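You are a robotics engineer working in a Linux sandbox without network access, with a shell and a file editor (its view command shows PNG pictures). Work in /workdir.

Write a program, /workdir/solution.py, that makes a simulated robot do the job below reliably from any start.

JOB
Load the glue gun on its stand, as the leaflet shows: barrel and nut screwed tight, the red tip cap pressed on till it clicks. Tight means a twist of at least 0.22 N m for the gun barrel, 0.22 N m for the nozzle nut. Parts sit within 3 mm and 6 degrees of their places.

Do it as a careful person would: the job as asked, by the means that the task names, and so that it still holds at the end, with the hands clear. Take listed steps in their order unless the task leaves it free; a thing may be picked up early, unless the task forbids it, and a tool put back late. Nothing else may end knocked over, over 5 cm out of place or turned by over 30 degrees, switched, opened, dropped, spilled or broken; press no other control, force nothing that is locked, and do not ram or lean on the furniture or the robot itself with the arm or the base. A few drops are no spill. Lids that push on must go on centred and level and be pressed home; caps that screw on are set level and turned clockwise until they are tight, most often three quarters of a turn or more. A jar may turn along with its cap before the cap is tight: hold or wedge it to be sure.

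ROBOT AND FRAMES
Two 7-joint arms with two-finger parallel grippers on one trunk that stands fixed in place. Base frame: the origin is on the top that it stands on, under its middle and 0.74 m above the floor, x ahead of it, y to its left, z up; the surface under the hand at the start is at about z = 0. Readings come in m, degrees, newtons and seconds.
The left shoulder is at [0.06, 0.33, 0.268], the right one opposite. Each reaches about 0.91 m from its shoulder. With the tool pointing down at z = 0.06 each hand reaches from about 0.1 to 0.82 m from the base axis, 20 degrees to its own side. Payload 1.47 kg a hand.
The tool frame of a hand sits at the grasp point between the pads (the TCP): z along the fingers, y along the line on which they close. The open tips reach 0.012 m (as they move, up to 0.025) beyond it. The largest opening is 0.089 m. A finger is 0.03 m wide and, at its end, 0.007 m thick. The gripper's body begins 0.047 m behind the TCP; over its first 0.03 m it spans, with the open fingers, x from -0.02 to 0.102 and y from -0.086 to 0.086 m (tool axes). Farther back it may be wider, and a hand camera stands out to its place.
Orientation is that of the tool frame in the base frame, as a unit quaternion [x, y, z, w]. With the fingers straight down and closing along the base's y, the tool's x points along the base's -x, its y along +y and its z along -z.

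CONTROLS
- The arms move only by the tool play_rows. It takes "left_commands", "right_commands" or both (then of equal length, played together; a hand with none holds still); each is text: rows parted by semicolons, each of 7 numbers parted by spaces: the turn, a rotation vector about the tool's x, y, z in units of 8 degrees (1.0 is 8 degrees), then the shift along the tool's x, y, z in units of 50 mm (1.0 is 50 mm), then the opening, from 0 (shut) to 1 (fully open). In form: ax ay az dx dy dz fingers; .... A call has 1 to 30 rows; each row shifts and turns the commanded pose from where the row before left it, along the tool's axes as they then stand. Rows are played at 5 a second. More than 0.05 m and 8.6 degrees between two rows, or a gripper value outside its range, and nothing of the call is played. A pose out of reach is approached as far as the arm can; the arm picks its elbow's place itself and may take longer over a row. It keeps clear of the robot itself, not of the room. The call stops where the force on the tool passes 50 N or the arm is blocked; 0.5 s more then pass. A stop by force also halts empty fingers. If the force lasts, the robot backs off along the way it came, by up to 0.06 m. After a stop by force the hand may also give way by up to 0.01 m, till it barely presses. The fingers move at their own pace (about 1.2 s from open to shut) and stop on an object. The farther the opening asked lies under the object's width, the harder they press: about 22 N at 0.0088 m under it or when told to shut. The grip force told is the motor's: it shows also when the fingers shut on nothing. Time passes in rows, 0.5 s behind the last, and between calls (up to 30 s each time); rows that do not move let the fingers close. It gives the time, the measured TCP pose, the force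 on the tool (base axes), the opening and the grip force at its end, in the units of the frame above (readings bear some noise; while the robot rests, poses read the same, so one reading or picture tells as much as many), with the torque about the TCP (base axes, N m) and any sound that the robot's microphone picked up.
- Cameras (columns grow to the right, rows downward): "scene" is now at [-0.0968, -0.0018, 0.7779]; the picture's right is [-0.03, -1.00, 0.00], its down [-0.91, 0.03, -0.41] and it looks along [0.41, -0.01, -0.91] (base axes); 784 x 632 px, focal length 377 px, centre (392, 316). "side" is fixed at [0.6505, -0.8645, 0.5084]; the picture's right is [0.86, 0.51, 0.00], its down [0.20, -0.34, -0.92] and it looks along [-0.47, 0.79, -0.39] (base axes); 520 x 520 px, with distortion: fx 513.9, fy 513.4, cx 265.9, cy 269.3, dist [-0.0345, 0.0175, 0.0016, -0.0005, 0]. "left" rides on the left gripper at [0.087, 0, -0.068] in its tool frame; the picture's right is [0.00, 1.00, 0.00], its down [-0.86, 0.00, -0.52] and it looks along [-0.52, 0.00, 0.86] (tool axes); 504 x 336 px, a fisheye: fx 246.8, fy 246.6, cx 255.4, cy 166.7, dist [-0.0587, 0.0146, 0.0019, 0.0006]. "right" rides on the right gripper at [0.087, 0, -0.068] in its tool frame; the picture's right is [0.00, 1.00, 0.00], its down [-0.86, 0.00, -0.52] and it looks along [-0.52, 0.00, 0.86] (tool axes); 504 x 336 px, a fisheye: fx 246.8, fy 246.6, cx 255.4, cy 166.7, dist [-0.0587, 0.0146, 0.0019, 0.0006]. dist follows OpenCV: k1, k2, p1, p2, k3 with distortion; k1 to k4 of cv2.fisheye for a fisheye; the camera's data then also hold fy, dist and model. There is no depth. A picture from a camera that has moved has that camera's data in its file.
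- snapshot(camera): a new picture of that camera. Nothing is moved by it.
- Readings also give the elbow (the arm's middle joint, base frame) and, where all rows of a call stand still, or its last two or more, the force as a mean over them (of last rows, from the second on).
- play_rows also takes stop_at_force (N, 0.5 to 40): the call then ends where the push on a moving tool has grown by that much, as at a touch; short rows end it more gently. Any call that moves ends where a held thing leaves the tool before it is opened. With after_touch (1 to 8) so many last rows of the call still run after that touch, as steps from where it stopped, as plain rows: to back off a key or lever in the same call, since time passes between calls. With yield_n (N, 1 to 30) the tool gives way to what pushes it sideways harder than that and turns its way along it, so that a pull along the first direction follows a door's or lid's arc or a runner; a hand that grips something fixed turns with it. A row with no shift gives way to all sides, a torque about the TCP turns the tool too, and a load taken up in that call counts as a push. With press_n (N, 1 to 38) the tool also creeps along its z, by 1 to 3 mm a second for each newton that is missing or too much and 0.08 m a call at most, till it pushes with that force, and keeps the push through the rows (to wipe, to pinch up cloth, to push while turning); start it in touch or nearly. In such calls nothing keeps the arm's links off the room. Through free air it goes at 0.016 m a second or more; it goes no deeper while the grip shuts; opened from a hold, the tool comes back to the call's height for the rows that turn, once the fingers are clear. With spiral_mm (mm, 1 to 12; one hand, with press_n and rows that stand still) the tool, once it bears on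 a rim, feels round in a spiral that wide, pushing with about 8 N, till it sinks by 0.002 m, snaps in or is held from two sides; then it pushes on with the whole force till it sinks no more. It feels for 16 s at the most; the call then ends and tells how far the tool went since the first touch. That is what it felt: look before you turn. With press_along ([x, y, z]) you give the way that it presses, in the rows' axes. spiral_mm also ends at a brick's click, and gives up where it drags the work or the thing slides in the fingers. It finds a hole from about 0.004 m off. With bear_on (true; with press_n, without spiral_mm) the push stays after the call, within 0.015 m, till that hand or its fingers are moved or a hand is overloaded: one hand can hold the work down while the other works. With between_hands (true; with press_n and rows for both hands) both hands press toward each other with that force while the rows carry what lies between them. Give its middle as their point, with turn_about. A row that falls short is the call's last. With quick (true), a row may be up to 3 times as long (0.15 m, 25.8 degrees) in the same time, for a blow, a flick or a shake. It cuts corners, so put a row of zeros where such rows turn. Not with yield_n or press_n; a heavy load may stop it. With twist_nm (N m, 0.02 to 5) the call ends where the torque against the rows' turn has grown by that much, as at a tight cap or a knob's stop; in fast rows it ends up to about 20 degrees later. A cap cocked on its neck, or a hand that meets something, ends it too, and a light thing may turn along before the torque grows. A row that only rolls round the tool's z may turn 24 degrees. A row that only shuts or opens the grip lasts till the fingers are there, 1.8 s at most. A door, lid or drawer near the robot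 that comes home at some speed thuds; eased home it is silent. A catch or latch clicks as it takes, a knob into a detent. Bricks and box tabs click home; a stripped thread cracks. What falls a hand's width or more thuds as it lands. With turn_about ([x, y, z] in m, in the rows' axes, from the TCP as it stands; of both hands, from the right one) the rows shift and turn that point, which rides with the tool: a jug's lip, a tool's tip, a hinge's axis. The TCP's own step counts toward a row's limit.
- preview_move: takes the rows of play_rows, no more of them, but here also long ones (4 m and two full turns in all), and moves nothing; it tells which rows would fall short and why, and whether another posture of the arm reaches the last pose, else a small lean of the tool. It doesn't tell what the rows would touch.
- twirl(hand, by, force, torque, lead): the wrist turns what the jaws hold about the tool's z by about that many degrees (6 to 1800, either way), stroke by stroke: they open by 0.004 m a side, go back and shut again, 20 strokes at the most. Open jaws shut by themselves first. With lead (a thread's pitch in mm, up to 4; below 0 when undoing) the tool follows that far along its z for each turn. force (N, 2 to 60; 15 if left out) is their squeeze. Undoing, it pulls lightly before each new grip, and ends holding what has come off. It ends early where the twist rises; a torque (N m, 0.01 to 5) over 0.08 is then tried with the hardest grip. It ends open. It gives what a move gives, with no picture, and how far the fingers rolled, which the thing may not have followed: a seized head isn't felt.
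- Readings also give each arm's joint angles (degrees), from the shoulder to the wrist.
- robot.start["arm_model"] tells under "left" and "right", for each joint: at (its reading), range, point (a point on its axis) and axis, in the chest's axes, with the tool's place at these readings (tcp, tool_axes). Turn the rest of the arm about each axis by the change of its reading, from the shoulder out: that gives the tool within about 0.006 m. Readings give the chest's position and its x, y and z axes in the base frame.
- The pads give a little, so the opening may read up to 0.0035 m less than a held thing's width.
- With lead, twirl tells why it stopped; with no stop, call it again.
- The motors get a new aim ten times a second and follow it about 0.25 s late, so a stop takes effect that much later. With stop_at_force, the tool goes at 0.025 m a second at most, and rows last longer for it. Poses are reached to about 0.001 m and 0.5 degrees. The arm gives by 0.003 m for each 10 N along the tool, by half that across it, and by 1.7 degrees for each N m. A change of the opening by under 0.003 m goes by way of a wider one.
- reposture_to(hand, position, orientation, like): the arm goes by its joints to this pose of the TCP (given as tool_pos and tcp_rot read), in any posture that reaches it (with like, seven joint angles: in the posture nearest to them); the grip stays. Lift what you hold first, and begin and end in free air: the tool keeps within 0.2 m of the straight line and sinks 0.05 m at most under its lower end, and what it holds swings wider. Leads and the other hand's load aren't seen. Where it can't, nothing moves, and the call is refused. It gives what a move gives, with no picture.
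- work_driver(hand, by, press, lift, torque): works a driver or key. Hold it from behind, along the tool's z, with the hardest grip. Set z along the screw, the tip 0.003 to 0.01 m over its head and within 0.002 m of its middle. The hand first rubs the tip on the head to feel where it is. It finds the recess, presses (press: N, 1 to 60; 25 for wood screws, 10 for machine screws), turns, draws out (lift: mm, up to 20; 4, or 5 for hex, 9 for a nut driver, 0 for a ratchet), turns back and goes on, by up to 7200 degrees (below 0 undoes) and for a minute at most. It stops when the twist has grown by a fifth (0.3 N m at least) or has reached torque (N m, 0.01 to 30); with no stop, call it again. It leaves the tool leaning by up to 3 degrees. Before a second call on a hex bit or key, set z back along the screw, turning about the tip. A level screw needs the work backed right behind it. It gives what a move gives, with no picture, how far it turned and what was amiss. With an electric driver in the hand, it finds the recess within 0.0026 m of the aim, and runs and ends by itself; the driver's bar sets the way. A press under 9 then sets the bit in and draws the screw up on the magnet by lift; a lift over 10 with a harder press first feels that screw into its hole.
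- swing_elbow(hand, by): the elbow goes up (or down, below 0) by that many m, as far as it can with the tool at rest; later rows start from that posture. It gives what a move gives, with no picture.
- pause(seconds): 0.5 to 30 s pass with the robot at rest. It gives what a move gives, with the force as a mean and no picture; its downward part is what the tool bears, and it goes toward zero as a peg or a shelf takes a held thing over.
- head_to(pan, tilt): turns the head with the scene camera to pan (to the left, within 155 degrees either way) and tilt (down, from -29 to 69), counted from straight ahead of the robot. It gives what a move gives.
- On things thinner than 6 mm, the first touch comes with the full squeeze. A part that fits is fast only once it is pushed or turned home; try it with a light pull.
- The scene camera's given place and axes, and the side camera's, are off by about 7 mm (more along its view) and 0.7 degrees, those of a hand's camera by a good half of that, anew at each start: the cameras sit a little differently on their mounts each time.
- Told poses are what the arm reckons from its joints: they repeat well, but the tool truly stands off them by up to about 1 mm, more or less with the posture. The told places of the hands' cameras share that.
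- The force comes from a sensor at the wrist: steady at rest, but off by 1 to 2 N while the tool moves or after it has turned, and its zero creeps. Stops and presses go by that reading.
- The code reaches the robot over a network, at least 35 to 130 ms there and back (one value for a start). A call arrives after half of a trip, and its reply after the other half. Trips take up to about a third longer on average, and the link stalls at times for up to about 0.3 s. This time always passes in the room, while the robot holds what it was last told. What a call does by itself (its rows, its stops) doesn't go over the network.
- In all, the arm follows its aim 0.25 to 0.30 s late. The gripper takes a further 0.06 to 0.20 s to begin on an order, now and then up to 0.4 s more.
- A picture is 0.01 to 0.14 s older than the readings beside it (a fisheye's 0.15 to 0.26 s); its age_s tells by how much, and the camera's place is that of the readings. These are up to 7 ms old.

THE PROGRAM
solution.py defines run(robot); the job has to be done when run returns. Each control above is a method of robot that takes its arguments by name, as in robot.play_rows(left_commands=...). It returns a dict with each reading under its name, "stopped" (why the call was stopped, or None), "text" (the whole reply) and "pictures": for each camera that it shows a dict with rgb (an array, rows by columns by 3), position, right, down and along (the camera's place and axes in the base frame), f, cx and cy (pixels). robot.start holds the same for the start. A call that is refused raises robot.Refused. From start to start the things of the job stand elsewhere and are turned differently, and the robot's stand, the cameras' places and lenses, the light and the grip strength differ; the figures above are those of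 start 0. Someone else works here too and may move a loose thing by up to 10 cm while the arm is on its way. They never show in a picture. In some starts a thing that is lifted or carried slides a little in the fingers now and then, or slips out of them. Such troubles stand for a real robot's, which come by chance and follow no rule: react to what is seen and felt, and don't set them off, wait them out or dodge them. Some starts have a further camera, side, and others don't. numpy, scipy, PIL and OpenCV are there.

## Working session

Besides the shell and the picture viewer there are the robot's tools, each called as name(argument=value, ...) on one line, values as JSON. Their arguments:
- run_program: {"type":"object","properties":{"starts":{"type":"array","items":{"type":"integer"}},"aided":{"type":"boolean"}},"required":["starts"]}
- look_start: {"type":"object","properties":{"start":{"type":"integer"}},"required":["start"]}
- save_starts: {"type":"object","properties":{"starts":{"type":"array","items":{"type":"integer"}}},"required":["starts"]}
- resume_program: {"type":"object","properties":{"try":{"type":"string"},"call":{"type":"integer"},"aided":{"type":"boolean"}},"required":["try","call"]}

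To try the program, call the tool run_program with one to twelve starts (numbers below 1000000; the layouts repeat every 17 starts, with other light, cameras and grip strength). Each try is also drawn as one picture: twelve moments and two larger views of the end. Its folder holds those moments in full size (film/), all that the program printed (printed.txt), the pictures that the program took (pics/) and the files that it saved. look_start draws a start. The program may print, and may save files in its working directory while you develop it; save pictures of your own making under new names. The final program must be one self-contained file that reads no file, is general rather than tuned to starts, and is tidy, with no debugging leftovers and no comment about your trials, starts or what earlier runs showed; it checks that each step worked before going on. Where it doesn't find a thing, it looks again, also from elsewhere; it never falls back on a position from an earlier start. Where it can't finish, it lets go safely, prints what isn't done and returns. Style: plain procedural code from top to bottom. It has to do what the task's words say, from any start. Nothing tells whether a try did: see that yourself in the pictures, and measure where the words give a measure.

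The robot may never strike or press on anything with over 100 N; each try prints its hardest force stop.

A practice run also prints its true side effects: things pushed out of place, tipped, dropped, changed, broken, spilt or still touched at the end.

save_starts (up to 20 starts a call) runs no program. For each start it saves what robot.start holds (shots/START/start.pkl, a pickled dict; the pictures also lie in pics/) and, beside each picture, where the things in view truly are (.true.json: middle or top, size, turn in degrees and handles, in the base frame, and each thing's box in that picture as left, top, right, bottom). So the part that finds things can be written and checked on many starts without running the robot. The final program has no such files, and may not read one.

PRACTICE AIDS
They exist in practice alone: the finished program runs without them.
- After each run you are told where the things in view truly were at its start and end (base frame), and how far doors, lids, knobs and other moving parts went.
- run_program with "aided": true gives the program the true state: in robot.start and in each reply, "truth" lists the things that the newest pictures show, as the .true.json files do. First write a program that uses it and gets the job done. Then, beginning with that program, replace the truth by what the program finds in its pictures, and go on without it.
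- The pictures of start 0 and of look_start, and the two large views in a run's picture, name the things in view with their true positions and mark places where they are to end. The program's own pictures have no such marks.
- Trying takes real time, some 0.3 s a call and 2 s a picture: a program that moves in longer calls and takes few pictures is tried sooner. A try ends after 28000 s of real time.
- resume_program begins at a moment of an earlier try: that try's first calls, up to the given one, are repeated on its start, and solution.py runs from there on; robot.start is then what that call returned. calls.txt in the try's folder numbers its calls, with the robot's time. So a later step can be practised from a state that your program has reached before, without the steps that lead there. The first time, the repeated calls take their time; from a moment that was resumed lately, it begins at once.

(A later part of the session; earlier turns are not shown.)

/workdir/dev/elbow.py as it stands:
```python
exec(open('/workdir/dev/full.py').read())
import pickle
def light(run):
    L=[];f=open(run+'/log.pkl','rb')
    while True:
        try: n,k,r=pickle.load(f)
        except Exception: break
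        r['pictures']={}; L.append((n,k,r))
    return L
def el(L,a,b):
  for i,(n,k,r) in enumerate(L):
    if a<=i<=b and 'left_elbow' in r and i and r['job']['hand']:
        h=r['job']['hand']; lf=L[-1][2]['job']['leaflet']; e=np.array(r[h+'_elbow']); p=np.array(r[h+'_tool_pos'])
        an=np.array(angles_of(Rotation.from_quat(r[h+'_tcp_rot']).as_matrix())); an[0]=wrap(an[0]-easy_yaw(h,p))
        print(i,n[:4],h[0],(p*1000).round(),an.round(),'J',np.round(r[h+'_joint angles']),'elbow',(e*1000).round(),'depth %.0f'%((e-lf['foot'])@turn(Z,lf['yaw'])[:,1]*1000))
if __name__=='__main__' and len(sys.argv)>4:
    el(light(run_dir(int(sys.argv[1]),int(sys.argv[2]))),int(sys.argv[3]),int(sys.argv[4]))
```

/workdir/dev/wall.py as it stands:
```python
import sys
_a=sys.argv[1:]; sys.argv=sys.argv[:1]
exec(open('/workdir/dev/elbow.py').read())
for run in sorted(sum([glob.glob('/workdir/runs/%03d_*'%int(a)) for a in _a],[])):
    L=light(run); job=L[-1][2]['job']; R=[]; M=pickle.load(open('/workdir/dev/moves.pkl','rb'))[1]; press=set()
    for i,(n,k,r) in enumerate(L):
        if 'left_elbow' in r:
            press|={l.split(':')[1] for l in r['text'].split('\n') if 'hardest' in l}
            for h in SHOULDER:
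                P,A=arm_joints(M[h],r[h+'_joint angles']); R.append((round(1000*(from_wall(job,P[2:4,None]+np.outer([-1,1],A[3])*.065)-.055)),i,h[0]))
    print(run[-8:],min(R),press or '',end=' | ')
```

run_program(starts=[126,143,160,150,167,137,140,148,144,151], aided=true)

```text
start 126: the program ran to its end; ended at 711 s after 270 calls; force stops 0; side effects: none; picture: runs/026_start126/film.png
truly, at the start (base frame, m): pusher disc middle [0.135, 0.22, 0.009], turned 15.0 degrees; short glue cartridge middle [0.324, -0.245, 0.051], turned 155.0 degrees; neck seal middle [0.46, -0.18, 0.027], turned -45.0 degrees; bead nozzle middle [0.399, -0.134, 0.034], turned 66.0 degrees; gun barrel middle [0.186, 0.044, 0.05], turned 137.0 degrees; nozzle nut middle [0.386, -0.213, 0.015], turned -131.0 degrees; tip cap middle [0.212, -0.029, 0.01], turned 45.0 degrees; leaflet middle [0.521, 0.071, 0.133], turned -41.0 degrees
truly, at the end (base frame, m): pusher disc middle [0.281, -0.114, 0.061], turned -177.0 degrees; short glue cartridge middle [0.282, -0.114, 0.103], turned 177.0 degrees; neck seal middle [0.282, -0.115, 0.144], turned 32.0 degrees; bead nozzle middle [0.282, -0.115, 0.181], turned -28.0 degrees; gun barrel middle [0.281, -0.115, 0.091], turned 113.0 degrees; nozzle nut middle [0.281, -0.115, 0.147], turned 12.0 degrees; tip cap middle [0.282, -0.115, 0.213], turned -29.0 degrees
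The glue gun is loaded.

start 143: the program ran to its end; ended at 684 s after 249 calls; force stops 0; side effects: none; picture: runs/026_start143/film.png
truly, at the start (base frame, m): pusher disc middle [0.135, 0.22, 0.009], turned 15.0 degrees; short glue cartridge middle [0.324, -0.245, 0.051], turned 155.0 degrees; neck seal middle [0.46, -0.18, 0.027], turned -45.0 degrees; bead nozzle middle [0.399, -0.134, 0.034], turned 66.0 degrees; gun barrel middle [0.186, 0.044, 0.05], turned 137.0 degrees; nozzle nut middle [0.386, -0.213, 0.015], turned -131.0 degrees; tip cap middle [0.212, -0.029, 0.01], turned 45.0 degrees; leaflet middle [0.521, 0.071, 0.133], turned -41.0 degrees
truly, at the end (base frame, m): pusher disc middle [0.282, -0.115, 0.061], turned 160.0 degrees; short glue cartridge middle [0.282, -0.115, 0.103], turned 178.0 degrees; neck seal middle [0.281, -0.115, 0.144], turned 174.0 degrees; bead nozzle middle [0.281, -0.115, 0.181], turned 138.0 degrees; gun barrel middle [0.281, -0.115, 0.091], turned 113.0 degrees; nozzle nut middle [0.281, -0.115, 0.147], turned 11.0 degrees; tip cap middle [0.281, -0.115, 0.213], turned -41.0 degrees
The glue gun is loaded.

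start 160: the program ran to its end; ended at 763 s after 270 calls; force stops 0; side effects: none; picture: runs/026_start160/film.png
truly, at the start (base frame, m): pusher disc middle [0.135, 0.22, 0.009], turned 15.0 degrees; short glue cartridge middle [0.324, -0.245, 0.051], turned 155.0 degrees; neck seal middle [0.46, -0.18, 0.027], turned -45.0 degrees; bead nozzle middle [0.399, -0.134, 0.034], turned 66.0 degrees; gun barrel middle [0.186, 0.044, 0.05], turned 137.0 degrees; nozzle nut middle [0.386, -0.213, 0.015], turned -131.0 degrees; tip cap middle [0.212, -0.029, 0.01], turned 45.0 degrees; leaflet middle [0.521, 0.071, 0.133], turned -41.0 degrees
truly, at the end (base frame, m): pusher disc middle [0.282, -0.115, 0.061], turned 51.0 degrees; short glue cartridge middle [0.282, -0.115, 0.103], turned -171.0 degrees; neck seal middle [0.281, -0.115, 0.144], turned 145.0 degrees; bead nozzle middle [0.282, -0.115, 0.181], turned 115.0 degrees; gun barrel middle [0.281, -0.115, 0.091], turned 112.0 degrees; nozzle nut middle [0.281, -0.115, 0.147], turned 15.0 degrees; tip cap middle [0.282, -0.115, 0.213], turned -41.0 degrees
The glue gun is loaded.

start 150: the simulator could not run this start; take another

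start 167: the program ran to its end; ended at 1231 s after 498 calls; force stops 0; side effects: none; picture: runs/026_start167/film.png
truly, at the start (base frame, m): pusher disc middle [0.156, 0.197, 0.009], turned -159.0 degrees; short glue cartridge middle [0.189, -0.229, 0.051], turned 45.0 degrees; neck seal middle [0.471, -0.196, 0.015], turned -52.0 degrees; bead nozzle middle [0.156, -0.066, 0.008], turned 56.0 degrees; gun barrel middle [0.21, 0.029, 0.05], turned -44.0 degrees; nozzle nut middle [0.402, -0.075, 0.015], turned -90.0 degrees; tip cap middle [0.47, -0.286, 0.01], turned -109.0 degrees; leaflet middle [0.506, 0.086, 0.133], turned -46.0 degrees
truly, at the end (base frame, m): pusher disc middle [0.281, -0.115, 0.061], turned 116.0 degrees; short glue cartridge middle [0.281, -0.115, 0.103], turned 50.0 degrees; neck seal middle [0.281, -0.115, 0.144], turned 11.0 degrees; bead nozzle middle [0.281, -0.115, 0.181], turned -19.0 degrees; gun barrel middle [0.281, -0.115, 0.091], turned -138.0 degrees; nozzle nut middle [0.281, -0.115, 0.147], turned 80.0 degrees; tip cap middle [0.281, -0.115, 0.213], turned -144.0 degrees
The glue gun is loaded.

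start 137: the program ran to its end; ended at 585 s after 204 calls; force stops 0; side effects: none; picture: runs/026_start137/film.png
truly, at the start (base frame, m): pusher disc middle [0.343, -0.232, 0.009], turned 28.0 degrees; short glue cartridge middle [0.133, 0.114, 0.051], turned 17.0 degrees; neck seal middle [0.46, -0.18, 0.027], turned -45.0 degrees; bead nozzle middle [0.326, -0.335, 0.034], turned 174.0 degrees; gun barrel middle [0.461, -0.084, 0.05], turned -145.0 degrees; nozzle nut middle [0.355, -0.036, 0.015], turned 24.0 degrees; tip cap middle [0.286, -0.4, 0.01], turned 151.0 degrees; leaflet middle [0.541, 0.062, 0.133], turned -47.0 degrees
truly, at the end (base frame, m): pusher disc middle [0.281, -0.115, 0.061], turned 121.0 degrees; short glue cartridge middle [0.281, -0.115, 0.103], turned 11.0 degrees; neck seal middle [0.281, -0.115, 0.144], turned 38.0 degrees; bead nozzle middle [0.281, -0.115, 0.181], turned 77.0 degrees; gun barrel middle [0.281, -0.115, 0.091], turned -88.0 degrees; nozzle nut middle [0.281, -0.115, 0.147], turned 163.0 degrees; tip cap middle [0.281, -0.115, 0.213], turned -145.0 degrees
The glue gun is loaded.

start 140: the program ran to its end; ended at 636 s after 216 calls; force stops 0; side effects: none; picture: runs/026_start140/film.png
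truly, at the start (base frame, m): pusher disc middle [0.169, -0.059, 0.009], turned -147.0 degrees; short glue cartridge middle [0.3, 0.029, 0.051], turned -105.0 degrees; neck seal middle [0.46, -0.18, 0.027], turned -45.0 degrees; bead nozzle middle [0.53, -0.168, 0.034], turned -32.0 degrees; gun barrel middle [0.155, 0.067, 0.05], turned -141.0 degrees; nozzle nut middle [0.403, -0.385, 0.015], turned -114.0 degrees; tip cap middle [0.405, -0.202, 0.01], turned -147.0 degrees; leaflet middle [0.52, 0.04, 0.133], turned -46.0 degrees
truly, at the end (base frame, m): pusher disc middle [0.281, -0.115, 0.061], turned -103.0 degrees; short glue cartridge middle [0.282, -0.115, 0.103], turned -157.0 degrees; neck seal middle [0.281, -0.115, 0.144], turned 48.0 degrees; bead nozzle middle [0.281, -0.115, 0.181], turned 2.0 degrees; gun barrel middle [0.281, -0.115, 0.091], turned 88.0 degrees; nozzle nut middle [0.281, -0.115, 0.147], turned 74.0 degrees; tip cap middle [0.281, -0.115, 0.213], turned -144.0 degrees
The glue gun is loaded.

start 148: the program ran to its end; ended at 730 s after 267 calls; force stops 0; side effects: none; picture: runs/026_start148/film.png
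truly, at the start (base frame, m): pusher disc middle [0.606, 0.271, 0.009], turned -53.0 degrees; short glue cartridge middle [0.366, 0.269, 0.051], turned -133.0 degrees; neck seal middle [0.245, -0.035, 0.027], turned -135.0 degrees; bead nozzle middle [0.33, -0.039, 0.034], turned -38.0 degrees; gun barrel middle [0.481, 0.216, 0.05], turned -101.0 degrees; nozzle nut middle [0.232, 0.03, 0.015], turned -64.0 degrees; tip cap middle [0.175, 0.237, 0.01], turned -6.0 degrees; leaflet middle [0.562, -0.014, 0.133], turned -133.0 degrees
truly, at the end (base frame, m): pusher disc middle [0.31, 0.143, 0.061], turned -80.0 degrees; short glue cartridge middle [0.31, 0.143, 0.103], turned 171.0 degrees; neck seal middle [0.309, 0.143, 0.144], turned 151.0 degrees; bead nozzle middle [0.31, 0.143, 0.181], turned -179.0 degrees; gun barrel middle [0.31, 0.143, 0.091], turned -158.0 degrees; nozzle nut middle [0.31, 0.143, 0.147], turned 89.0 degrees; tip cap middle [0.31, 0.143, 0.213], turned 34.0 degrees
The glue gun is loaded.

start 144: the program ran to its end; ended at 627 s after 214 calls; force stops 0; side effects: none; picture: runs/026_start144/film.png
truly, at the start (base frame, m): pusher disc middle [0.378, 0.266, 0.009], turned 149.0 degrees; short glue cartridge middle [0.521, 0.369, 0.051], turned 13.0 degrees; neck seal middle [0.212, -0.056, 0.015], turned -128.0 degrees; bead nozzle middle [0.301, 0.256, 0.034], turned 31.0 degrees; gun barrel middle [0.509, 0.193, 0.05], turned -22.0 degrees; nozzle nut middle [0.374, 0.054, 0.015], turned -5.0 degrees; tip cap middle [0.392, 0.216, 0.01], turned -121.0 degrees; leaflet middle [0.603, 0.022, 0.133], turned -132.0 degrees
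truly, at the end (base frame, m): pusher disc middle [0.31, 0.143, 0.061], turned 52.0 degrees; short glue cartridge middle [0.309, 0.143, 0.103], turned -65.0 degrees; neck seal middle [0.31, 0.143, 0.144], turned 137.0 degrees; bead nozzle middle [0.31, 0.143, 0.181], turned 78.0 degrees; gun barrel middle [0.31, 0.143, 0.091], turned -68.0 degrees; nozzle nut middle [0.31, 0.143, 0.147], turned 143.0 degrees; tip cap middle [0.31, 0.143, 0.213], turned 162.0 degrees
The glue gun is loaded.

start 151: the program ran to its end; ended at 646 s after 251 calls; force stops 0; side effects: none; picture: runs/026_start151/film.png
truly, at the start (base frame, m): pusher disc middle [0.417, -0.05, 0.009], turned 93.0 degrees; short glue cartridge middle [0.315, 0.042, 0.051], turned 53.0 degrees; neck seal middle [0.495, -0.217, 0.019], turned -24.0 degrees; bead nozzle middle [0.416, -0.25, 0.034], turned 9.0 degrees; gun barrel middle [0.148, 0.038, 0.05], turned 30.0 degrees; nozzle nut middle [0.16, -0.174, 0.015], turned -75.0 degrees; tip cap middle [0.529, -0.348, 0.01], turned -134.0 degrees; leaflet middle [0.5, 0.104, 0.133], turned -45.0 degrees
truly, at the end (base frame, m): pusher disc middle [0.282, -0.114, 0.061], turned 147.0 degrees; short glue cartridge middle [0.281, -0.115, 0.103], turned -4.0 degrees; neck seal middle [0.281, -0.115, 0.144], turned 91.0 degrees; bead nozzle middle [0.281, -0.115, 0.181], turned 1.0 degrees; gun barrel middle [0.281, -0.115, 0.091], turned 37.0 degrees; nozzle nut middle [0.281, -0.115, 0.147], turned 15.0 degrees; tip cap middle [0.281, -0.115, 0.213], turned -50.0 degrees
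The glue gun is loaded.
```

```bash
cd /workdir && python3 dev/events.py 26; python3 dev/wall.py 26; wc -l src/*.py
```

```text
026_start126 disc: i i T put i OOR@92 T SLIP@107 i T | seal: T spiral | nozzle: T spiral | cap: T spiral 
026_start137 disc: i T spiral h=-0.001688 | seal: T spiral 
026_start140 disc: i i T spiral h=-0.001963 | barrel: T spiral | nozzle: T spiral 
026_start143 disc: i i T put i T spiral | seal: T spiral | cap: T spiral h=0.001778 
026_start144 disc: i i T | seal: T spiral h=-0.001689 | cap: T spiral 
026_start148 disc: i i T spiral | barrel: T spiral | nozzle: T SLIP@157 i i T spiral h=0.002137 | cap: T put i T 
026_start151 disc: T spiral | seal: T put i T spiral | nut: T put i T 
026_start160 disc: T put i T | seal: T spiral spiral spiral spiral lower_home!@162 put i T | cap: T spiral 
026_start167 disc: i i i T put i T spiral h=-0.001687 | cartridge: T put i T | barrel: T spiral | seal: T SLIP@209 i T | nozzle: T put i T put i T h=-0.00169 | nut: T SLIP@333 i T | cap: T SLIP@378 i i T put i T put i T put i T 
start126 (43, 54, 'l')  | start137 (120, 1, 'l')  | start140 (31, 43, 'l')  | start143 (48, 54, 'l')  | start144 (89, 3, 'r')  | start148 (52, 0, 'r')  | start151 (125, 0, 'l')  | start160 (22, 44, 'l')  | start167 (93, 77, 'l')  |   153 src/a_head.py
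   55 src/b2_find.py
  409 src/b_vision.py
  356 src/c_motion.py
  497 src/d_main.py
 1470 total
```

```bash
cd /workdir && cat src/a_head.py src/b_vision.py
```

```text
"""Loads the glue gun on its stand: disc, cartridge, barrel, seal, nozzle, nut, tip cap.

Every part is a body of revolution. It is found by matching its outline and colour in the
pictures, taken from above, looked at in the fingers, lowered onto the gun's axis by touch and
looked at again in its place. Lengths are in metres and angles in degrees, unless marked mm.
"""
import itertools

import cv2
import numpy as np
from scipy.optimize import least_squares
from scipy.spatial.transform import Rotation

X, Y, Z = np.eye(3)
MM = 0.001

# In mm. outline: (radius, height) from the foot up. rings: further circles that show as edges.
# knurl: heights at which ribs run along it. bore: radius of a hole right through. socket: radius of the
# hole that tells its foot from its top. dip: by how many degrees it points down when it lies.
SHAPES = {
    'stand': dict(colour='blue', outline=[(28, 8), (28, 38), (22, 38), (22, 52)]),
    'disc': dict(colour='yellow', outline=[(16.8, 0), (17.1, 17)], socket=5.3),
    'cartridge': dict(colour='cream', outline=[(20.1, 0), (19.9, 74), (6.4, 74), (6.2, 102)],
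                      rings=[(20, 57.7), (20, 64.2), (18, 0)]),
    'barrel': dict(colour='grey', rings=[(7.7, 99.7), (22.5, 0)], knurl=(3, 8, 12, 17),
                   outline=[(27.2, 0), (27.2, 19.5), (26, 19.5), (26, 89.7), (12, 89.7), (12, 99.7)]),
    'seal': dict(colour='green', outline=[(11, 0), (11, 6)], rings=[(7.3, 0), (7.3, 6)], bore=7.3),
    'nozzle': dict(colour='pale', rings=[(7, 0)], dip=7,
                   outline=[(11, 0), (11, 9.5), (6.3, 9.5), (6.3, 44.5), (3.1, 54.5), (3, 66.5)]),
    'nut': dict(colour='black', outline=[(16.6, 0), (16.3, 28.3)], rings=[(6.2, 28.3), (12.5, 0)], socket=12.5),
    'cap': dict(colour='red', outline=[(6.6, 0), (6.6, 19)], socket=3.3),
}
# In mm. width: between the pads. hold: the stretch of the part's axis that they may cover. tips: where
# on it the finger tips go. The first grip is for mounting; the others get a fallen part out of a corner.
GRIPS = {
    'disc': [dict(width=34, hold=(0, 17), tips=3), dict(width=17.5, hold=(0, 17), tips=8.5, ends=True)],
    'cartridge': [dict(width=39.5, hold=(0, 73), tips=46), dict(width=12.5, hold=(75, 102), tips=92)],
    'barrel': [dict(width=51.5, hold=(20, 89), tips=60), dict(width=24, hold=(91, 100), tips=107)],
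    'seal': [dict(width=21.5, hold=(0, 6), tips=1), dict(width=6, hold=(0, 6), tips=3, ends=True)],
    'nozzle': [dict(width=12.2, hold=(11, 44), tips=18)],
    'nut': [dict(width=34, hold=(0, 28), tips=6), dict(width=29, hold=(0, 28), tips=14, ends=True)],
    'cap': [dict(width=13.6, hold=(0, 19), tips=3), dict(width=19.5, hold=(0, 19), tips=9.5, ends=True)],
}
# In mm, in the leaflet's order. over: top of what the part goes over. rest: where its foot stops when
# it is lowered. seat: where its foot ends.
STEPS = {
    'disc': dict(over=64, rest=52, seat=52),
    'cartridge': dict(over=70, rest=52, seat=52),
    'barrel': dict(over=154, rest=47.5, seat=41),
    'seal': dict(over=154, rest=141, seat=141),
    'nozzle': dict(over=154, rest=147, seat=147),
    'nut': dict(over=215, rest=140.5, seat=132),
    'cap': dict(over=215, rest=203, seat=203),
}
SCREWED = ('barrel', 'nut')
TIGHT, SNUG = 0.3, 0.4                    # N m
TOUCH = 3                                 # N
THREAD_LEAD = 2                           # mm
CERTAIN, SEEN, LIKELY = 0.65, 0.5, 0.4    # scores that end a search, that count as a sighting, that confirm one
SCREWS = np.array([[54, 39, 9], [54, -39, 9], [-54, -39, 9], [-54, 39, 9]]) * MM
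PLATE = np.array([65, 50, 8]) * MM        # the stand's foot: half length, half width, height
INLET = np.array([0, 42, 23]) * MM        # the middle of the stand's brass air inlet
RACK = np.array([53.5, 21, 12]) * MM      # half length, half width, height
RACK_PEG = 27.5 * MM                      # from the rack's middle to each of its pegs
RACK_POST = 24 * MM                       # height of the shoulder that the seal's peg has
BOARD_HALF, BOARD_LENGTH, BOARD_LEAN = 0.21, 0.297, 28
WALL_BEHIND = 0.2                         # from the leaflet's lower edge
TILE = 0.06
SHOULDER = {'left': np.array([0.06, 0.33, 0.268]), 'right': np.array([0.06, -0.33, 0.268])}
ELBOW_HALF, ELBOW_RADIUS = 0.065, 0.055   # the elbow's housing, as a capsule along its axis
FULL_OPEN, PAD_HALF = 0.0887, 0.015
PLAY = 0.007                              # between an open finger and its part
PITCHES = (-66, 41)                       # between these the hand and its camera clear the table
SPANS = (0.165, 0.6)                      # shoulder to wrist; any nearer and the elbow swings out
CAMERA_PLACE = np.array([0.087, 0, -0.0675])
CAMERA_AXES = np.array([[0, -0.8559, -0.5172], [1, 0, 0], [0, -0.5172, 0.8559]])


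# ---------------------------------------------------------------- geometry

def unit(v):
    return v / (np.linalg.norm(v, axis=-1, keepdims=True) + 1e-12)


def turn(axis, degrees):
    return Rotation.from_rotvec(np.asarray(axis) * np.radians(degrees)).as_matrix()


def heading(v):
    return np.degrees(np.arctan2(v[1], v[0]))


def wrap(degrees):
    return (degrees + 180) % 360 - 180


def at_height(p, z):
    return np.array([p[0], p[1], z])


def grid(*ranges):
    return np.stack(np.meshgrid(*ranges, indexing='ij'), -1).reshape(-1, len(ranges))


def outline_of(name):
    return np.array(SHAPES[name]['outline']) * MM


def length_of(name):
    return outline_of(name)[-1, 1]


def radius_of(name):
    return outline_of(name)[:, 0].max()


def middle_of(body):
    return body['foot'] + body['axis'] * length_of(body['name']) / 2


def body_at(name, middle, axis):
    return dict(name=name, foot=middle - axis * length_of(name) / 2, axis=axis)


def body_points(body):
    ring = unit(grid([-1, 0, 1], [-1, 0, 1], [-1, 0, 1]))
    ring = unit(ring - np.outer(ring @ body['axis'], body['axis']))
    return np.vstack([body['foot'] + height * body['axis'] + radius * ring for radius, height in outline_of(body['name'])])


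def block(place, top, radius=0, yaw=0, half=(0, 0)):
    """An obstacle that stands on the table: a box, grown sideways by a radius."""
    return [place[0], place[1], np.cos(np.radians(yaw)), np.sin(np.radians(yaw)), *half, radius, top]


def gaps(points, blocks):
    """The distance of each point from each block; below zero inside it."""
    x, y, cosine, sine, half_length, half_width, radius, top = np.transpose(blocks)
    dx, dy = points[:, :1] - x, points[:, 1:2] - y
    along, across = np.abs(dx * cosine + dy * sine) - half_length, np.abs(dy * cosine - dx * sine) - half_width
    beside = np.hypot(np.maximum(along, 0), np.maximum(across, 0)) + np.minimum(np.maximum(along, across), 0) - radius
    return np.maximum(beside, points[:, 2:] - top)


def tip_reach(width):
    """How far the finger tips stand beyond the TCP; the fingers swing on 55 mm links."""
    return np.sqrt(0.055 ** 2 - (width / 2 - 0.0089) ** 2) - 0.030


def board_points(yaw, flat):
    """Points (across, up) of the leaflet, from the middle of its lower edge."""
    return np.asarray(flat) @ (turn(Z, yaw) @ turn(X, 90 - BOARD_LEAN))[:, :2].T


# ---------------------------------------------------------------- pictures

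def project(view, points):
    q = (points - view['eye']) @ view['axes']
    if view['dist'] is None:
        scale = 1 / np.maximum(q[..., 2], 0.02)
    else:
        off = np.hypot(q[..., 0], q[..., 1]) + 1e-9
        angle = np.arctan2(off, q[..., 2])
        scale = angle * np.polyval(view['dist'], angle * angle) / off
    return q[..., :2] * scale[..., None] * view['focal'] + view['centre']


def sample(image, pixels):
    return cv2.remap(image, pixels.astype(np.float32), None, cv2.INTER_LINEAR)


def camera_of(picture):
    fisheye = picture.get('model') == 'fisheye'
    return dict(rgb=np.asarray(picture['rgb'], np.float32), eye=np.array(picture['position']),
                axes=np.column_stack([picture['right'], picture['down'], picture['along']]),
                focal=np.float32([picture['f'], picture.get('fy', picture['f'])]),
                centre=np.float32([picture['cx'], picture['cy']]), blocks=np.zeros((0, 8)),
                dist=np.float32([*picture['dist'][::-1], 1]) if fisheye else None)


def ramp(value, low, high):
    return np.clip((value - low) / (high - low), 0, 1)


def add_maps(view, free, table_points):
    """Adds edge directions and colour shares, both measured against the bare table."""
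    view['free'] = free.astype(np.float32)
    pixels = project(view, table_points)[None]
    pixels = pixels[:, sample(view['free'], pixels)[0] > 0.9]
    if pixels.shape[1] < 10:
        pixels = np.argwhere(free)[None, ::97, ::-1]
    rgb = cv2.GaussianBlur(view['rgb'], (0, 0), 0.7)
    level = np.log(rgb / np.median(sample(rgb, pixels)[0], axis=0) * 0.9 + 0.1)
    light = level.mean(axis=2)
    red, blue = level[..., 0] - level[..., 1], level[..., 2] - level[..., 1]
    tint = np.hypot(red, blue)
    warm = cv2.GaussianBlur(red / 2 - blue, (0, 0), 0.7)
    gleam = ramp(cv2.morphologyEx(light, cv2.MORPH_TOPHAT, np.ones((13, 13) if view['dist'] is None else (35, 35))), 0.1, 0.25)
    view['light'] = light
    colours = dict(
        blue=ramp(blue - red, 0.4, 0.8) * ramp(blue, 0.1, 0.25),
        yellow=ramp(-blue, 0.35, 0.7) * ramp(-red, -0.6, -0.4) * ramp(red, -0.15, 0),
        red=ramp(red, 0.4, 0.7),
        green=ramp(-red, 0.12, 0.35) * ramp(-blue, 0.04, 0.2),
        black=ramp(-light, 0.4, 0.7) * ramp(-tint, -0.4, -0.25),
        cream=ramp(warm, 0.025, 0.065) * ramp(-tint, -0.35, -0.2) * ramp(light, -0.7, -0.4),
        pale=np.maximum(ramp(warm, 0.01, 0.035), 0.6 * gleam) * ramp(-tint, -0.2, -0.12) * ramp(light, -0.7, -0.4),
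        table=ramp(-np.abs(warm), -0.035, -0.02) * ramp(-np.abs(light), -0.6, -0.4),
        grey=ramp(-tint, -0.2, -0.1) * ramp(-warm, -0.08, -0.04))
    ink = cv2.morphologyEx(light, cv2.MORPH_BLACKHAT, np.ones((7, 7))) > 0.09
    paper = cv2.morphologyEx(colours['cream'] ** 2 * (light > -0.2), cv2.MORPH_CLOSE, np.ones((9, 9)))
    colours['print'] = cv2.morphologyEx(ink * paper, cv2.MORPH_CLOSE, np.ones((31, 31))) if view['dist'] is None else paper
    view['colours'] = {name: share * view['free'] for name, share in colours.items()}
    du = cv2.Scharr(level, cv2.CV_32F, 1, 0) / 32
    dv = cv2.Scharr(level, cv2.CV_32F, 0, 1) / 32
    tensor = np.dstack([(du * du).sum(2), (du * dv).sum(2), (dv * dv).sum(2)])
    energy = tensor[..., 0] + tensor[..., 2]
    grain = 6 * np.median(sample(energy, pixels)) + 2e-4
    strongest = cv2.GaussianBlur(cv2.dilate(energy, np.ones((3, 3))), (0, 0), 0.8)
    view['edges'] = np.dstack([tensor * (free / (strongest + grain))[..., None], free]).astype(np.float32)
    view['busy'] = cv2.dilate(np.float32(energy * free > 2 * grain), np.ones((7, 7)))
    return view


def arm_joints(model, angles):
    """Places of an arm's joints and its TCP, and the axes of these joints and of the tool, in the chest's axes."""
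    points = np.array(model['point'] + [model['tcp']])
    axes = unit(np.array(model['axis'] + model['tool_axes']))
    for i, change in enumerate(np.subtract(angles, model['at'])):
        rotation = turn(axes[i], change)
        points[i:] = (points[i:] - points[i]) @ rotation.T + points[i]
        axes[i:] = axes[i:] @ rotation.T
    return points, axes


def scene_view(picture, reading, arm_model):
    """The head camera's picture, with the robot's own body masked."""
    view = camera_of(picture)
    limbs = [([0, 0, 0], [0, 0, 0.03], 0.05), ([0.048, 0, 0.09], [-0.03, 0, 0.09], 0.028)]
    for hand in SHOULDER:
        joints = arm_joints(arm_model[hand], reading[hand + '_joint angles'])[0] + reading['chest position']
        chain = [at_height(joints[0], 0.01), *joints]
        limbs += [(a, b, 0.06) for a, b in zip(chain, chain[1:])]
    free = np.ones(view['rgb'].shape[:2], np.uint8)
    ball = unit(grid([-1, 0, 1], [-1, 0, 1], [-1, 0, 1]))
    for a, b, radius in limbs:
        hull = cv2.convexHull(project(view, np.vstack([a + ball * radius, b + ball * radius])).astype(np.int32))
        cv2.fillConvexPoly(free, hull, 0)
    return add_maps(view, free, grid(np.arange(0.08, 0.36, 0.01), np.arange(-0.22, 0.22, 0.01), [0]))


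def hand_view(picture, reading, hand, mount, leaflet):
    """A hand camera's picture, with the fingers masked. mount corrects the camera's told place."""
    view = camera_of(picture)
    view['tool_axes'] = view['axes'] @ CAMERA_AXES.T
    view['tcp'] = np.array(reading[hand + '_tool_pos'])
    view.update(mounted(view, mount))
    width = reading[hand + '_gripper_width']
    tip, half = tip_reach(width), width / 2
    rows, columns = np.indices(view['rgb'].shape[:2])
    free = (np.hypot(columns - view['centre'][0], rows - view['centre'][1]) < 0.98 * view['focal'][0]).astype(np.uint8)
    blocks = [grid([-0.015, 0.015], [half, half + 0.008], [tip, tip - 0.06]),
              grid([-0.015, 0.015], [half, half + 0.015], [tip - 0.02, tip - 0.06]),
              grid([-0.015, 0.018], [half, half + 0.024], [tip - 0.04, tip - 0.07]),
              grid([-0.015, 0.018], [half, half + 0.06], [tip - 0.055, tip - 0.08])]
    for block, side in itertools.product(blocks, (1, -1)):
        corners = (block * [1, side, 1]) @ view['tool_axes'].T + view['tcp']
        cv2.fillConvexPoly(free, cv2.convexHull(project(view, corners).round().astype(np.int32)), 0)
    free[int(0.915 * len(free)):] = 0
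    free = cv2.erode(free, np.ones((3, 3)))
    span = np.linspace(-1, 1, 31) * (0.08 + 0.3 * view['tcp'][2])
    table = at_height(view['tcp'], 0) + grid(span, span, [0])
    outward = np.linalg.norm(table - leaflet['foot'] / 2, axis=1)
    surely_table = (outward < max(0.35, np.median(outward))) & ~behind_leaflet(leaflet, table, view['eye'])
    return add_maps(view, free, table[surely_table])


def mounted(view, mount):
    return dict(view, eye=view['tcp'] + view['tool_axes'] @ (CAMERA_PLACE + mount[:3]),
                axes=view['tool_axes'] @ Rotation.from_rotvec(mount[3:]).as_matrix() @ CAMERA_AXES)


def behind_leaflet(leaflet, points, eye):
    """Which points the leaflet hides from the eye, or lie beyond its back."""
    axes = turn(Z, leaflet['yaw']) @ turn(X, 90 - BOARD_LEAN)
    local, origin = (points - leaflet['foot']) @ axes, (eye - leaflet['foot']) @ axes
    crossing = local + (origin - local) * (local[:, 2:] / (local[:, 2:] - origin[2] + 1e-9))
    hidden = (local[:, 2] < 0.004) & (np.abs(crossing[:, 0]) < BOARD_HALF + 0.005)
    depth = (points - leaflet['foot']) @ turn(Z, leaflet['yaw'])[:, 1]
    return hidden | (depth > WALL_BEHIND) | ((depth > 0) & (np.abs(local[:, 0]) < BOARD_HALF))


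# ---------------------------------------------------------------- matching shapes

def hidden_by(body, points, eye):
    outline = outline_of(body['name'])
    steps = np.arange(0.0015, outline[-1, 1] + 0.03, 0.002)[:, None, None]
    path = points + steps * unit(eye - points) - body['foot']
    height = path @ body['axis']
    radius = np.sqrt(np.maximum((path * path).sum(-1) - height ** 2, 0))
    wall = np.interp(height, outline[:, 1], outline[:, 0], left=0, right=0) - 0.0004
    return ((radius < wall) & (radius > SHAPES[body['name']].get('bore', 0) * MM)).any(axis=0)


def body_edges(body, eye, toward, side):
    """Points and tangents of a body's rims and of its outline as an eye sees it."""
    shape, outline = SHAPES[body['name']], outline_of(body['name'])
    foot, axis = body['foot'], body['axis']
    spacing = max(radius_of(body['name']), length_of(body['name']) / 3) / 7

    def circle(radius, height):
        angle = np.linspace(0, 2 * np.pi, 2 * int(np.pi * radius / spacing) + 2, endpoint=False)[:, None]
        return (foot + height * axis + radius * (np.cos(angle) * toward + np.sin(angle) * side),
                np.cos(angle) * side - np.sin(angle) * toward)

    pieces = [circle(radius, height) for radius, height in [*outline, *np.array(shape.get('rings', [])) * MM]]
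    above, distance = (eye - foot) @ axis, (eye - foot) @ toward + 1e-9
    for (r0, h0), (r1, h1) in zip(outline, outline[1:]):
        cosine = (r0 + (r1 - r0) * (above - h0) / (h1 - h0)) / distance if h1 > h0 else 1
        for sign in (1, -1) if abs(cosine) < 1 else ():
            out = cosine * toward + sign * np.sqrt(1 - cosine ** 2) * side
            a, b = foot + h0 * axis + r0 * out, foot + h1 * axis + r1 * out
            line = np.linspace(a, b, int((h1 - h0) / spacing) + 3)[1:-1]
            pieces.append((line, np.tile(unit(b - a), (len(line), 1))))
    for height in shape.get('knurl', ()) if abs(above) < distance < 0.35 else ():
        band = circle(outline[0, 0], height * MM)[0]
        pieces.append((band, np.tile(axis, (len(band), 1))))
    points, tangents = (np.vstack(part) for part in zip(*pieces))
    seen = ~hidden_by(body, points, eye)
    return points[seen], tangents[seen]


def body_pattern(body, eye):
    """What a body shows to an eye: edge points with tangents, points on it and points round it."""
    shape, outline = SHAPES[body['name']], outline_of(body['name'])
    foot, axis = body['foot'], body['axis']
    side = unit(np.cross(axis, eye - foot))
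    toward = np.cross(side, axis)
    points, tangents = body_edges(body, eye, toward, side)

    height, angle = grid(np.linspace(outline[0, 1], outline[-1, 1], 8)[1:-1], np.arange(8) * np.pi / 4).T
    radius = np.interp(height, outline[:, 1], outline[:, 0])
    radius = (radius + shape['bore'] * MM) / 2 if 'bore' in shape else 0.65 * radius
    inside = foot + np.outer(height, axis) + np.outer(radius * np.cos(angle), toward) + np.outer(radius * np.sin(angle), side)

    sight = unit(middle_of(body) - eye)
    angle = np.linspace(0, 2 * np.pi, 25)[:, None]
    outward = np.cos(angle) * side + np.sin(angle) * np.cross(sight, side)
    hull = points[(unit(points - eye) @ outward.T).argmax(axis=0)] + 0.005 * outward
    run = np.r_[0, np.cumsum(np.linalg.norm(np.diff(hull, axis=0), axis=1))]
    around = np.column_stack([np.interp(np.linspace(0, run[-1], 32), run, hull[:, k]) for k in range(3)])
    return dict(points=points, tangents=tangents, inside=inside, around=around, colour=body.get('colour', shape['colour']))


def line_pattern(lines, spacing, inside, around, colour):
    points = [np.linspace(a, b, int(np.linalg.norm(b - a) / spacing) + 3)[1:-1] for a, b in lines]
    tangents = [np.tile(unit(p[-1] - p[0]), (len(p), 1)) for p in points]
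    return dict(points=np.vstack(points), tangents=np.vstack(tangents), inside=inside, around=around, colour=colour)


def match(view, pattern, shifts):
    """How well a pattern's edges and colour fit the picture at each of the shifts; about 1 where they do.

    Faint colours count for more. Grey is the table's colour too, so there it takes light and shade.
    """
    points, colour = pattern['points'], pattern['colour']
    tu, tv = unit(project(view, points + pattern['tangents'] * MM) - project(view, points)).T
    weights = np.column_stack([tv * tv - tu * tu, -4 * tu * tv, tu * tu - tv * tv])
    found = sample(view['edges'], project(view, points + shifts[:, None]))
    edges = (found[..., :3] * weights).sum(axis=(1, 2)) / np.maximum(found[..., 3].sum(axis=1), 0.6 * len(points))
    if colour == 'any':
        return 2.2 * edges
    pixels = project(view, pattern['inside'] + shifts[:, None])
    inside = sample(view['colours'][colour], pixels).mean(axis=1) / np.maximum(sample(view['free'], pixels).mean(axis=1), 0.6)
    if colour == 'grey':
        return 2.2 * edges * ramp(inside, 0.2, 0.7) * ramp(sample(view['light'], pixels).std(axis=1), 0.04, 0.11)
    around = sample(view['colours'][colour], project(view, pattern['around'] + shifts[:, None])).mean(axis=1)
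    return (1.5 if colour in ('pale', 'cream') else 1) * edges * ramp(inside, 0, 0.6) + 0.4 * (inside - around)


def fit(views, pattern_at, foot, directions, reach, step, finest):
    """Slides a pattern along the directions, on ever finer grids. Gives its place and score."""
    while True:
        span = np.arange(-round(reach / step), round(reach / step) + 1) * step
        shifts = grid(*[span] * len(directions)) @ np.array(directions)
        scores = np.mean([match(view, pattern_at(foot, view['eye']), shifts) for view in views], axis=0)
        foot = foot + shifts[scores.argmax()]
        if step <= finest:
            return foot, scores.max()
        reach, step = step, step / 3


def fit_body(views, body, directions, reach, finest=0.0002):
    pixel = min(np.linalg.norm(middle_of(body) - view['eye']) / view['focal'][0] for view in views)
    foot, score = fit(views, lambda foot, eye: body_pattern(dict(body, foot=foot), eye),
                      body['foot'], directions, reach, min(reach / 2, max(1.3 * pixel, reach / 15)), finest)
    return dict(body, foot=foot, score=score)


def best_of(candidates):
    return max(candidates, key=lambda candidate: candidate['score'], default=dict(score=0))


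def ranked(candidates):
    return sorted(candidates, key=lambda candidate: -candidate['score'])


def fit_turned(views, body, directions, pivots, angles=(12, 6, 3, 1.5)):
    """Fits a body's turn about the pivots along with its place."""
    best = fit_body(views, body, directions, 0.003)
    for angle, pivot in itertools.product(angles, pivots):
        tries = [body_at(body['name'], middle_of(best), turn(pivot, by) @ best['axis']) for by in (angle, -angle)]
        best = best_of([best] + [fit_body(views, other, directions, 0.003) for other in tries])
    return best


def fit_fixture(views, pattern_of, guess, reach, yaws):
    """Fits the place and the turn of the leaflet or the rack."""
    fits = []
    for yaw in guess['yaw'] + np.array(yaws):
        foot, score = fit(views, lambda foot, eye: pattern_of(foot, yaw, eye), guess['foot'], [X, Y], reach, 0.0025, MM)
        fits.append(dict(foot=foot, yaw=yaw, score=score))
    return best_of(fits)


# ---------------------------------------------------------------- finding things in pictures

def leaflet_pattern(foot, yaw, eye=None):
    w, h = BOARD_HALF, BOARD_LENGTH
    lines = [[(-w, 0), (w, 0)], [(-w, h), (w, h)], [(-w, 0), (-w, h)], [(w, 0), (w, h)]]
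    lines += [[(-w, up), (w, up)] for up in (0.090, 0.176, 0.263)]
    lines += [[(across, low), (across, 0.263)] for across, low in ((-0.1015, 0.09), (0, 0.01), (0.1015, 0.09))]
    inside = board_points(yaw, grid(np.linspace(-0.19, 0.19, 8), np.linspace(0.02, 0.28, 6)))
    around = np.vstack([grid(np.linspace(-w, w, 12), [-0.02], [0]) @ turn(Z, yaw).T,
                        board_points(yaw, grid([-w - 0.025, w + 0.025], np.linspace(0.02, 0.28, 6))),
                        board_points(yaw, grid(np.linspace(-w, w, 6), [h + 0.025]))])
    return line_pattern(foot + board_points(yaw, lines), 0.015, foot + inside, foot + around, 'print')


def find_leaflet(view):
    """The leaflet is the pale, printed board. Gives the middle of its lower edge and its turn."""
    places = grid(np.arange(0.1, 0.85, 0.015), np.arange(-0.7, 0.7, 0.015), [0])
    guesses = []
    for yaw in range(-175, 0, 5):
        pattern = leaflet_pattern(np.zeros(3), yaw)
        inside, around = (sample(view['colours']['print'], project(view, pattern[key] + places[:, None])).mean(axis=1)
                          for key in ('inside', 'around'))
        guesses.append(dict(foot=places[(inside - around).argmax()], yaw=yaw, score=(inside - around).max()))
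    return best_of(fit_fixture([view], leaflet_pattern, guess, 0.045, range(-2, 3)) for guess in ranked(guesses)[:5])


def tiles_showing(views, colour, height, leaflet, near=None, rings=2):
    """Middles of the table's tiles over which some view shows edges and this colour."""
    tiles = grid(np.arange(-0.24, 0.85, TILE), np.arange(-0.78, 0.8, TILE), [0])
    if near is not None:
        tiles = at_height(near, 0) + grid(np.arange(-rings, rings + 1), np.arange(-rings, rings + 1), [0]) * TILE
    span = np.linspace(-0.5, 0.5, 21) * TILE
    offsets = grid(span, span, [0])
    showing = np.zeros(len(tiles), bool)
    for view in views:
        share = sample(view['colours'][colour] * view['busy'], project(view, tiles[:, None] + offsets + height * Z))
        table = sample(view['colours']['table'], project(view, tiles[:, None] + 2 * offsets))
        steep = np.linalg.norm(tiles - view['eye'], axis=1) < 2 * view['eye'][2]
        showing |= (share.sum(axis=1) > 2) & (table.mean(axis=1) > 0.2) & steep
    return tiles[showing & ((tiles - leaflet['foot']) @ turn(Z, leaflet['yaw'])[:, 1] < WALL_BEHIND)]


def rack_pattern(foot, yaw, eye):
    """The rack is black all over, so a side that faces the eye shows only its lower edge."""
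    corners = np.array([[1, 1, 1], [1, -1, 1], [-1, -1, 1], [-1, 1, 1]])
    sides = np.stack([corners, np.roll(corners, -1, axis=0)], axis=1).astype(float)
    outward = sides.mean(axis=1) * (X + Y)
    sides[(outward * ((eye - foot) @ turn(Z, yaw) - outward * RACK)).sum(axis=1) > 0, :, 2] = 0
    rim = np.linspace(sides[:, 0], sides[:, 1], 7)[1:-1].reshape(-1, 3)
    sides, inside, around = (foot + (points * (RACK + margin * (X + Y))) @ turn(Z, yaw).T
                             for points, margin in ((sides, 0), (rim, -0.004), (rim, 0.009)))
    return line_pattern(sides, 0.005, inside, around, 'black')


def share_seen(view, points, leaflet):
    """The share of the points that is in the picture and not behind the leaflet or some other thing."""
    blocks = view['blocks'][gaps(points.mean(axis=0)[None], view['blocks'])[0] > 0]
    sight = points + np.arange(0.01, 0.25, 0.01)[:, None, None] * unit(view['eye'] - points)
    screened = (gaps(sight.reshape(-1, 3), blocks) < 0).any(axis=1).reshape(-1, len(points)).any(axis=0)
    return np.mean(sample(view['free'], project(view, points)[None])[0] * ~screened * ~behind_leaflet(leaflet, points, view['eye']))


def seeing(views, points, leaflet, share=0.6):
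    return [view for view in views if share_seen(view, points, leaflet) > share]


def find_rack(view, leaflet):
    rough = best_of(fit_fixture([view], rack_pattern, dict(foot=spot, yaw=leaflet['yaw']), TILE / 2, range(0, 180, 15))
                    for spot in tiles_showing([view], 'black', RACK[2], leaflet))
    return fit_fixture([view], rack_pattern, rough, 0.005, range(-7, 8)) if rough['score'] else rough


def leaning_seals(middle):
    """The ways the seal can hang on a peg."""
    return [body_at('seal', middle, turn(Z, yaw) @ turn(Y, 35) @ Z) for yaw in range(0, 360, 45)]


def resting_poses(name, spot, fallen):
    """The ways a part can rest with its middle over a spot of the table."""
    half = length_of(name) / 2
    if fallen:
        lying = turn(Y, SHAPES[name].get('dip', 0)) @ X
        middle = at_height(spot, radius_of(name) * lying[0] + half * lying[2])
        poses = [body_at(name, middle, turn(Z, yaw) @ lying) for yaw in range(0, 360, 10 if half > 0.03 else 20)]
        return poses if name == 'seal' else poses + [body_at(name, at_height(spot, half), -Z)]
    if name == 'seal':
        level = [body_at(name, at_height(spot, floor + half), Z) for floor in (0, RACK[2], RACK_POST)]
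        return level + leaning_seals(at_height(spot, RACK[2] + 0.008))
    return [body_at(name, at_height(spot, half), Z)]


def search(views, name, leaflet, fallen=False, near=None, rings=2, floor=0):
    """What looks most like this part over each tile of the table, roughly fitted, the best first."""
    height = floor + (RACK[2] if name == 'seal' else radius_of(name) if fallen else 0.6 * length_of(name))
    found = []
    for tile in tiles_showing(views, SHAPES[name]['colour'], height, leaflet, near, rings):
        some = seeing(views, tile + grid([-0.02, 0, 0.02], [-0.02, 0, 0.02], [height]), leaflet, 0.3)
        poses = [dict(body, foot=body['foot'] + floor * Z) for body in resting_poses(name, tile, fallen) if some]
        found += ranked(fit_body(some, body, [X, Y], 0.55 * TILE, finest=0.003) for body in poses)[:4]
    return distinct(body for body in found if body['score'] > 0.15)


def distinct(bodies):
    """The best first, without those that repeat a better one."""
    kept = []
    for body in ranked(bodies):
        if all(np.linalg.norm(middle_of(body) - middle_of(other)) > 0.008 or body['axis'] @ other['axis'] < 0.7 for other in kept):
            kept.append(body)
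    return kept


def socket_score(views, body):
    """How plainly the socket shows in a part's foot; a middling score if no view faces the foot."""
    first = unit(np.cross(body['axis'], X if abs(body['axis'][2]) > 0.5 else Z))
    spokes = np.array([turn(body['axis'], angle) @ first for angle in range(0, 360, 15)])
    rim = spokes * SHAPES[body['name']]['socket'] * MM
    facing = [view for view in views if unit(body['foot'] - view['eye']) @ body['axis'] > 0.2]

    def pattern_at(foot, eye):
        return dict(points=foot + rim, tangents=np.cross(spokes, body['axis']), colour='any')

    return fit(facing, pattern_at, body['foot'], [X, Y], MM, MM / 2, MM)[1] if facing else SEEN


def right_way_round(views, body):
    """Turns a match end over end if the socket is in its other end."""
    if 'socket' not in SHAPES[body['name']]:
        return body
    turned = dict(body, **body_at(body['name'], middle_of(body), -body['axis']))
    return max(body, turned, key=lambda either: socket_score(views, either))


def refit(views, body, leaflet, reach=0.004):
    """Slides and turns a part on what it rests on, in those views that show it."""
    some = seeing(views, body_points(body), leaflet)
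    body = fit_body(some, body, [X, Y], reach) if some else dict(body, score=0)
    return fit_turned(some, body, [X, Y], [Z], (6, 3, 1.5)) if body['score'] > 0.25 and abs(body['axis'][2]) < 0.5 else body
```

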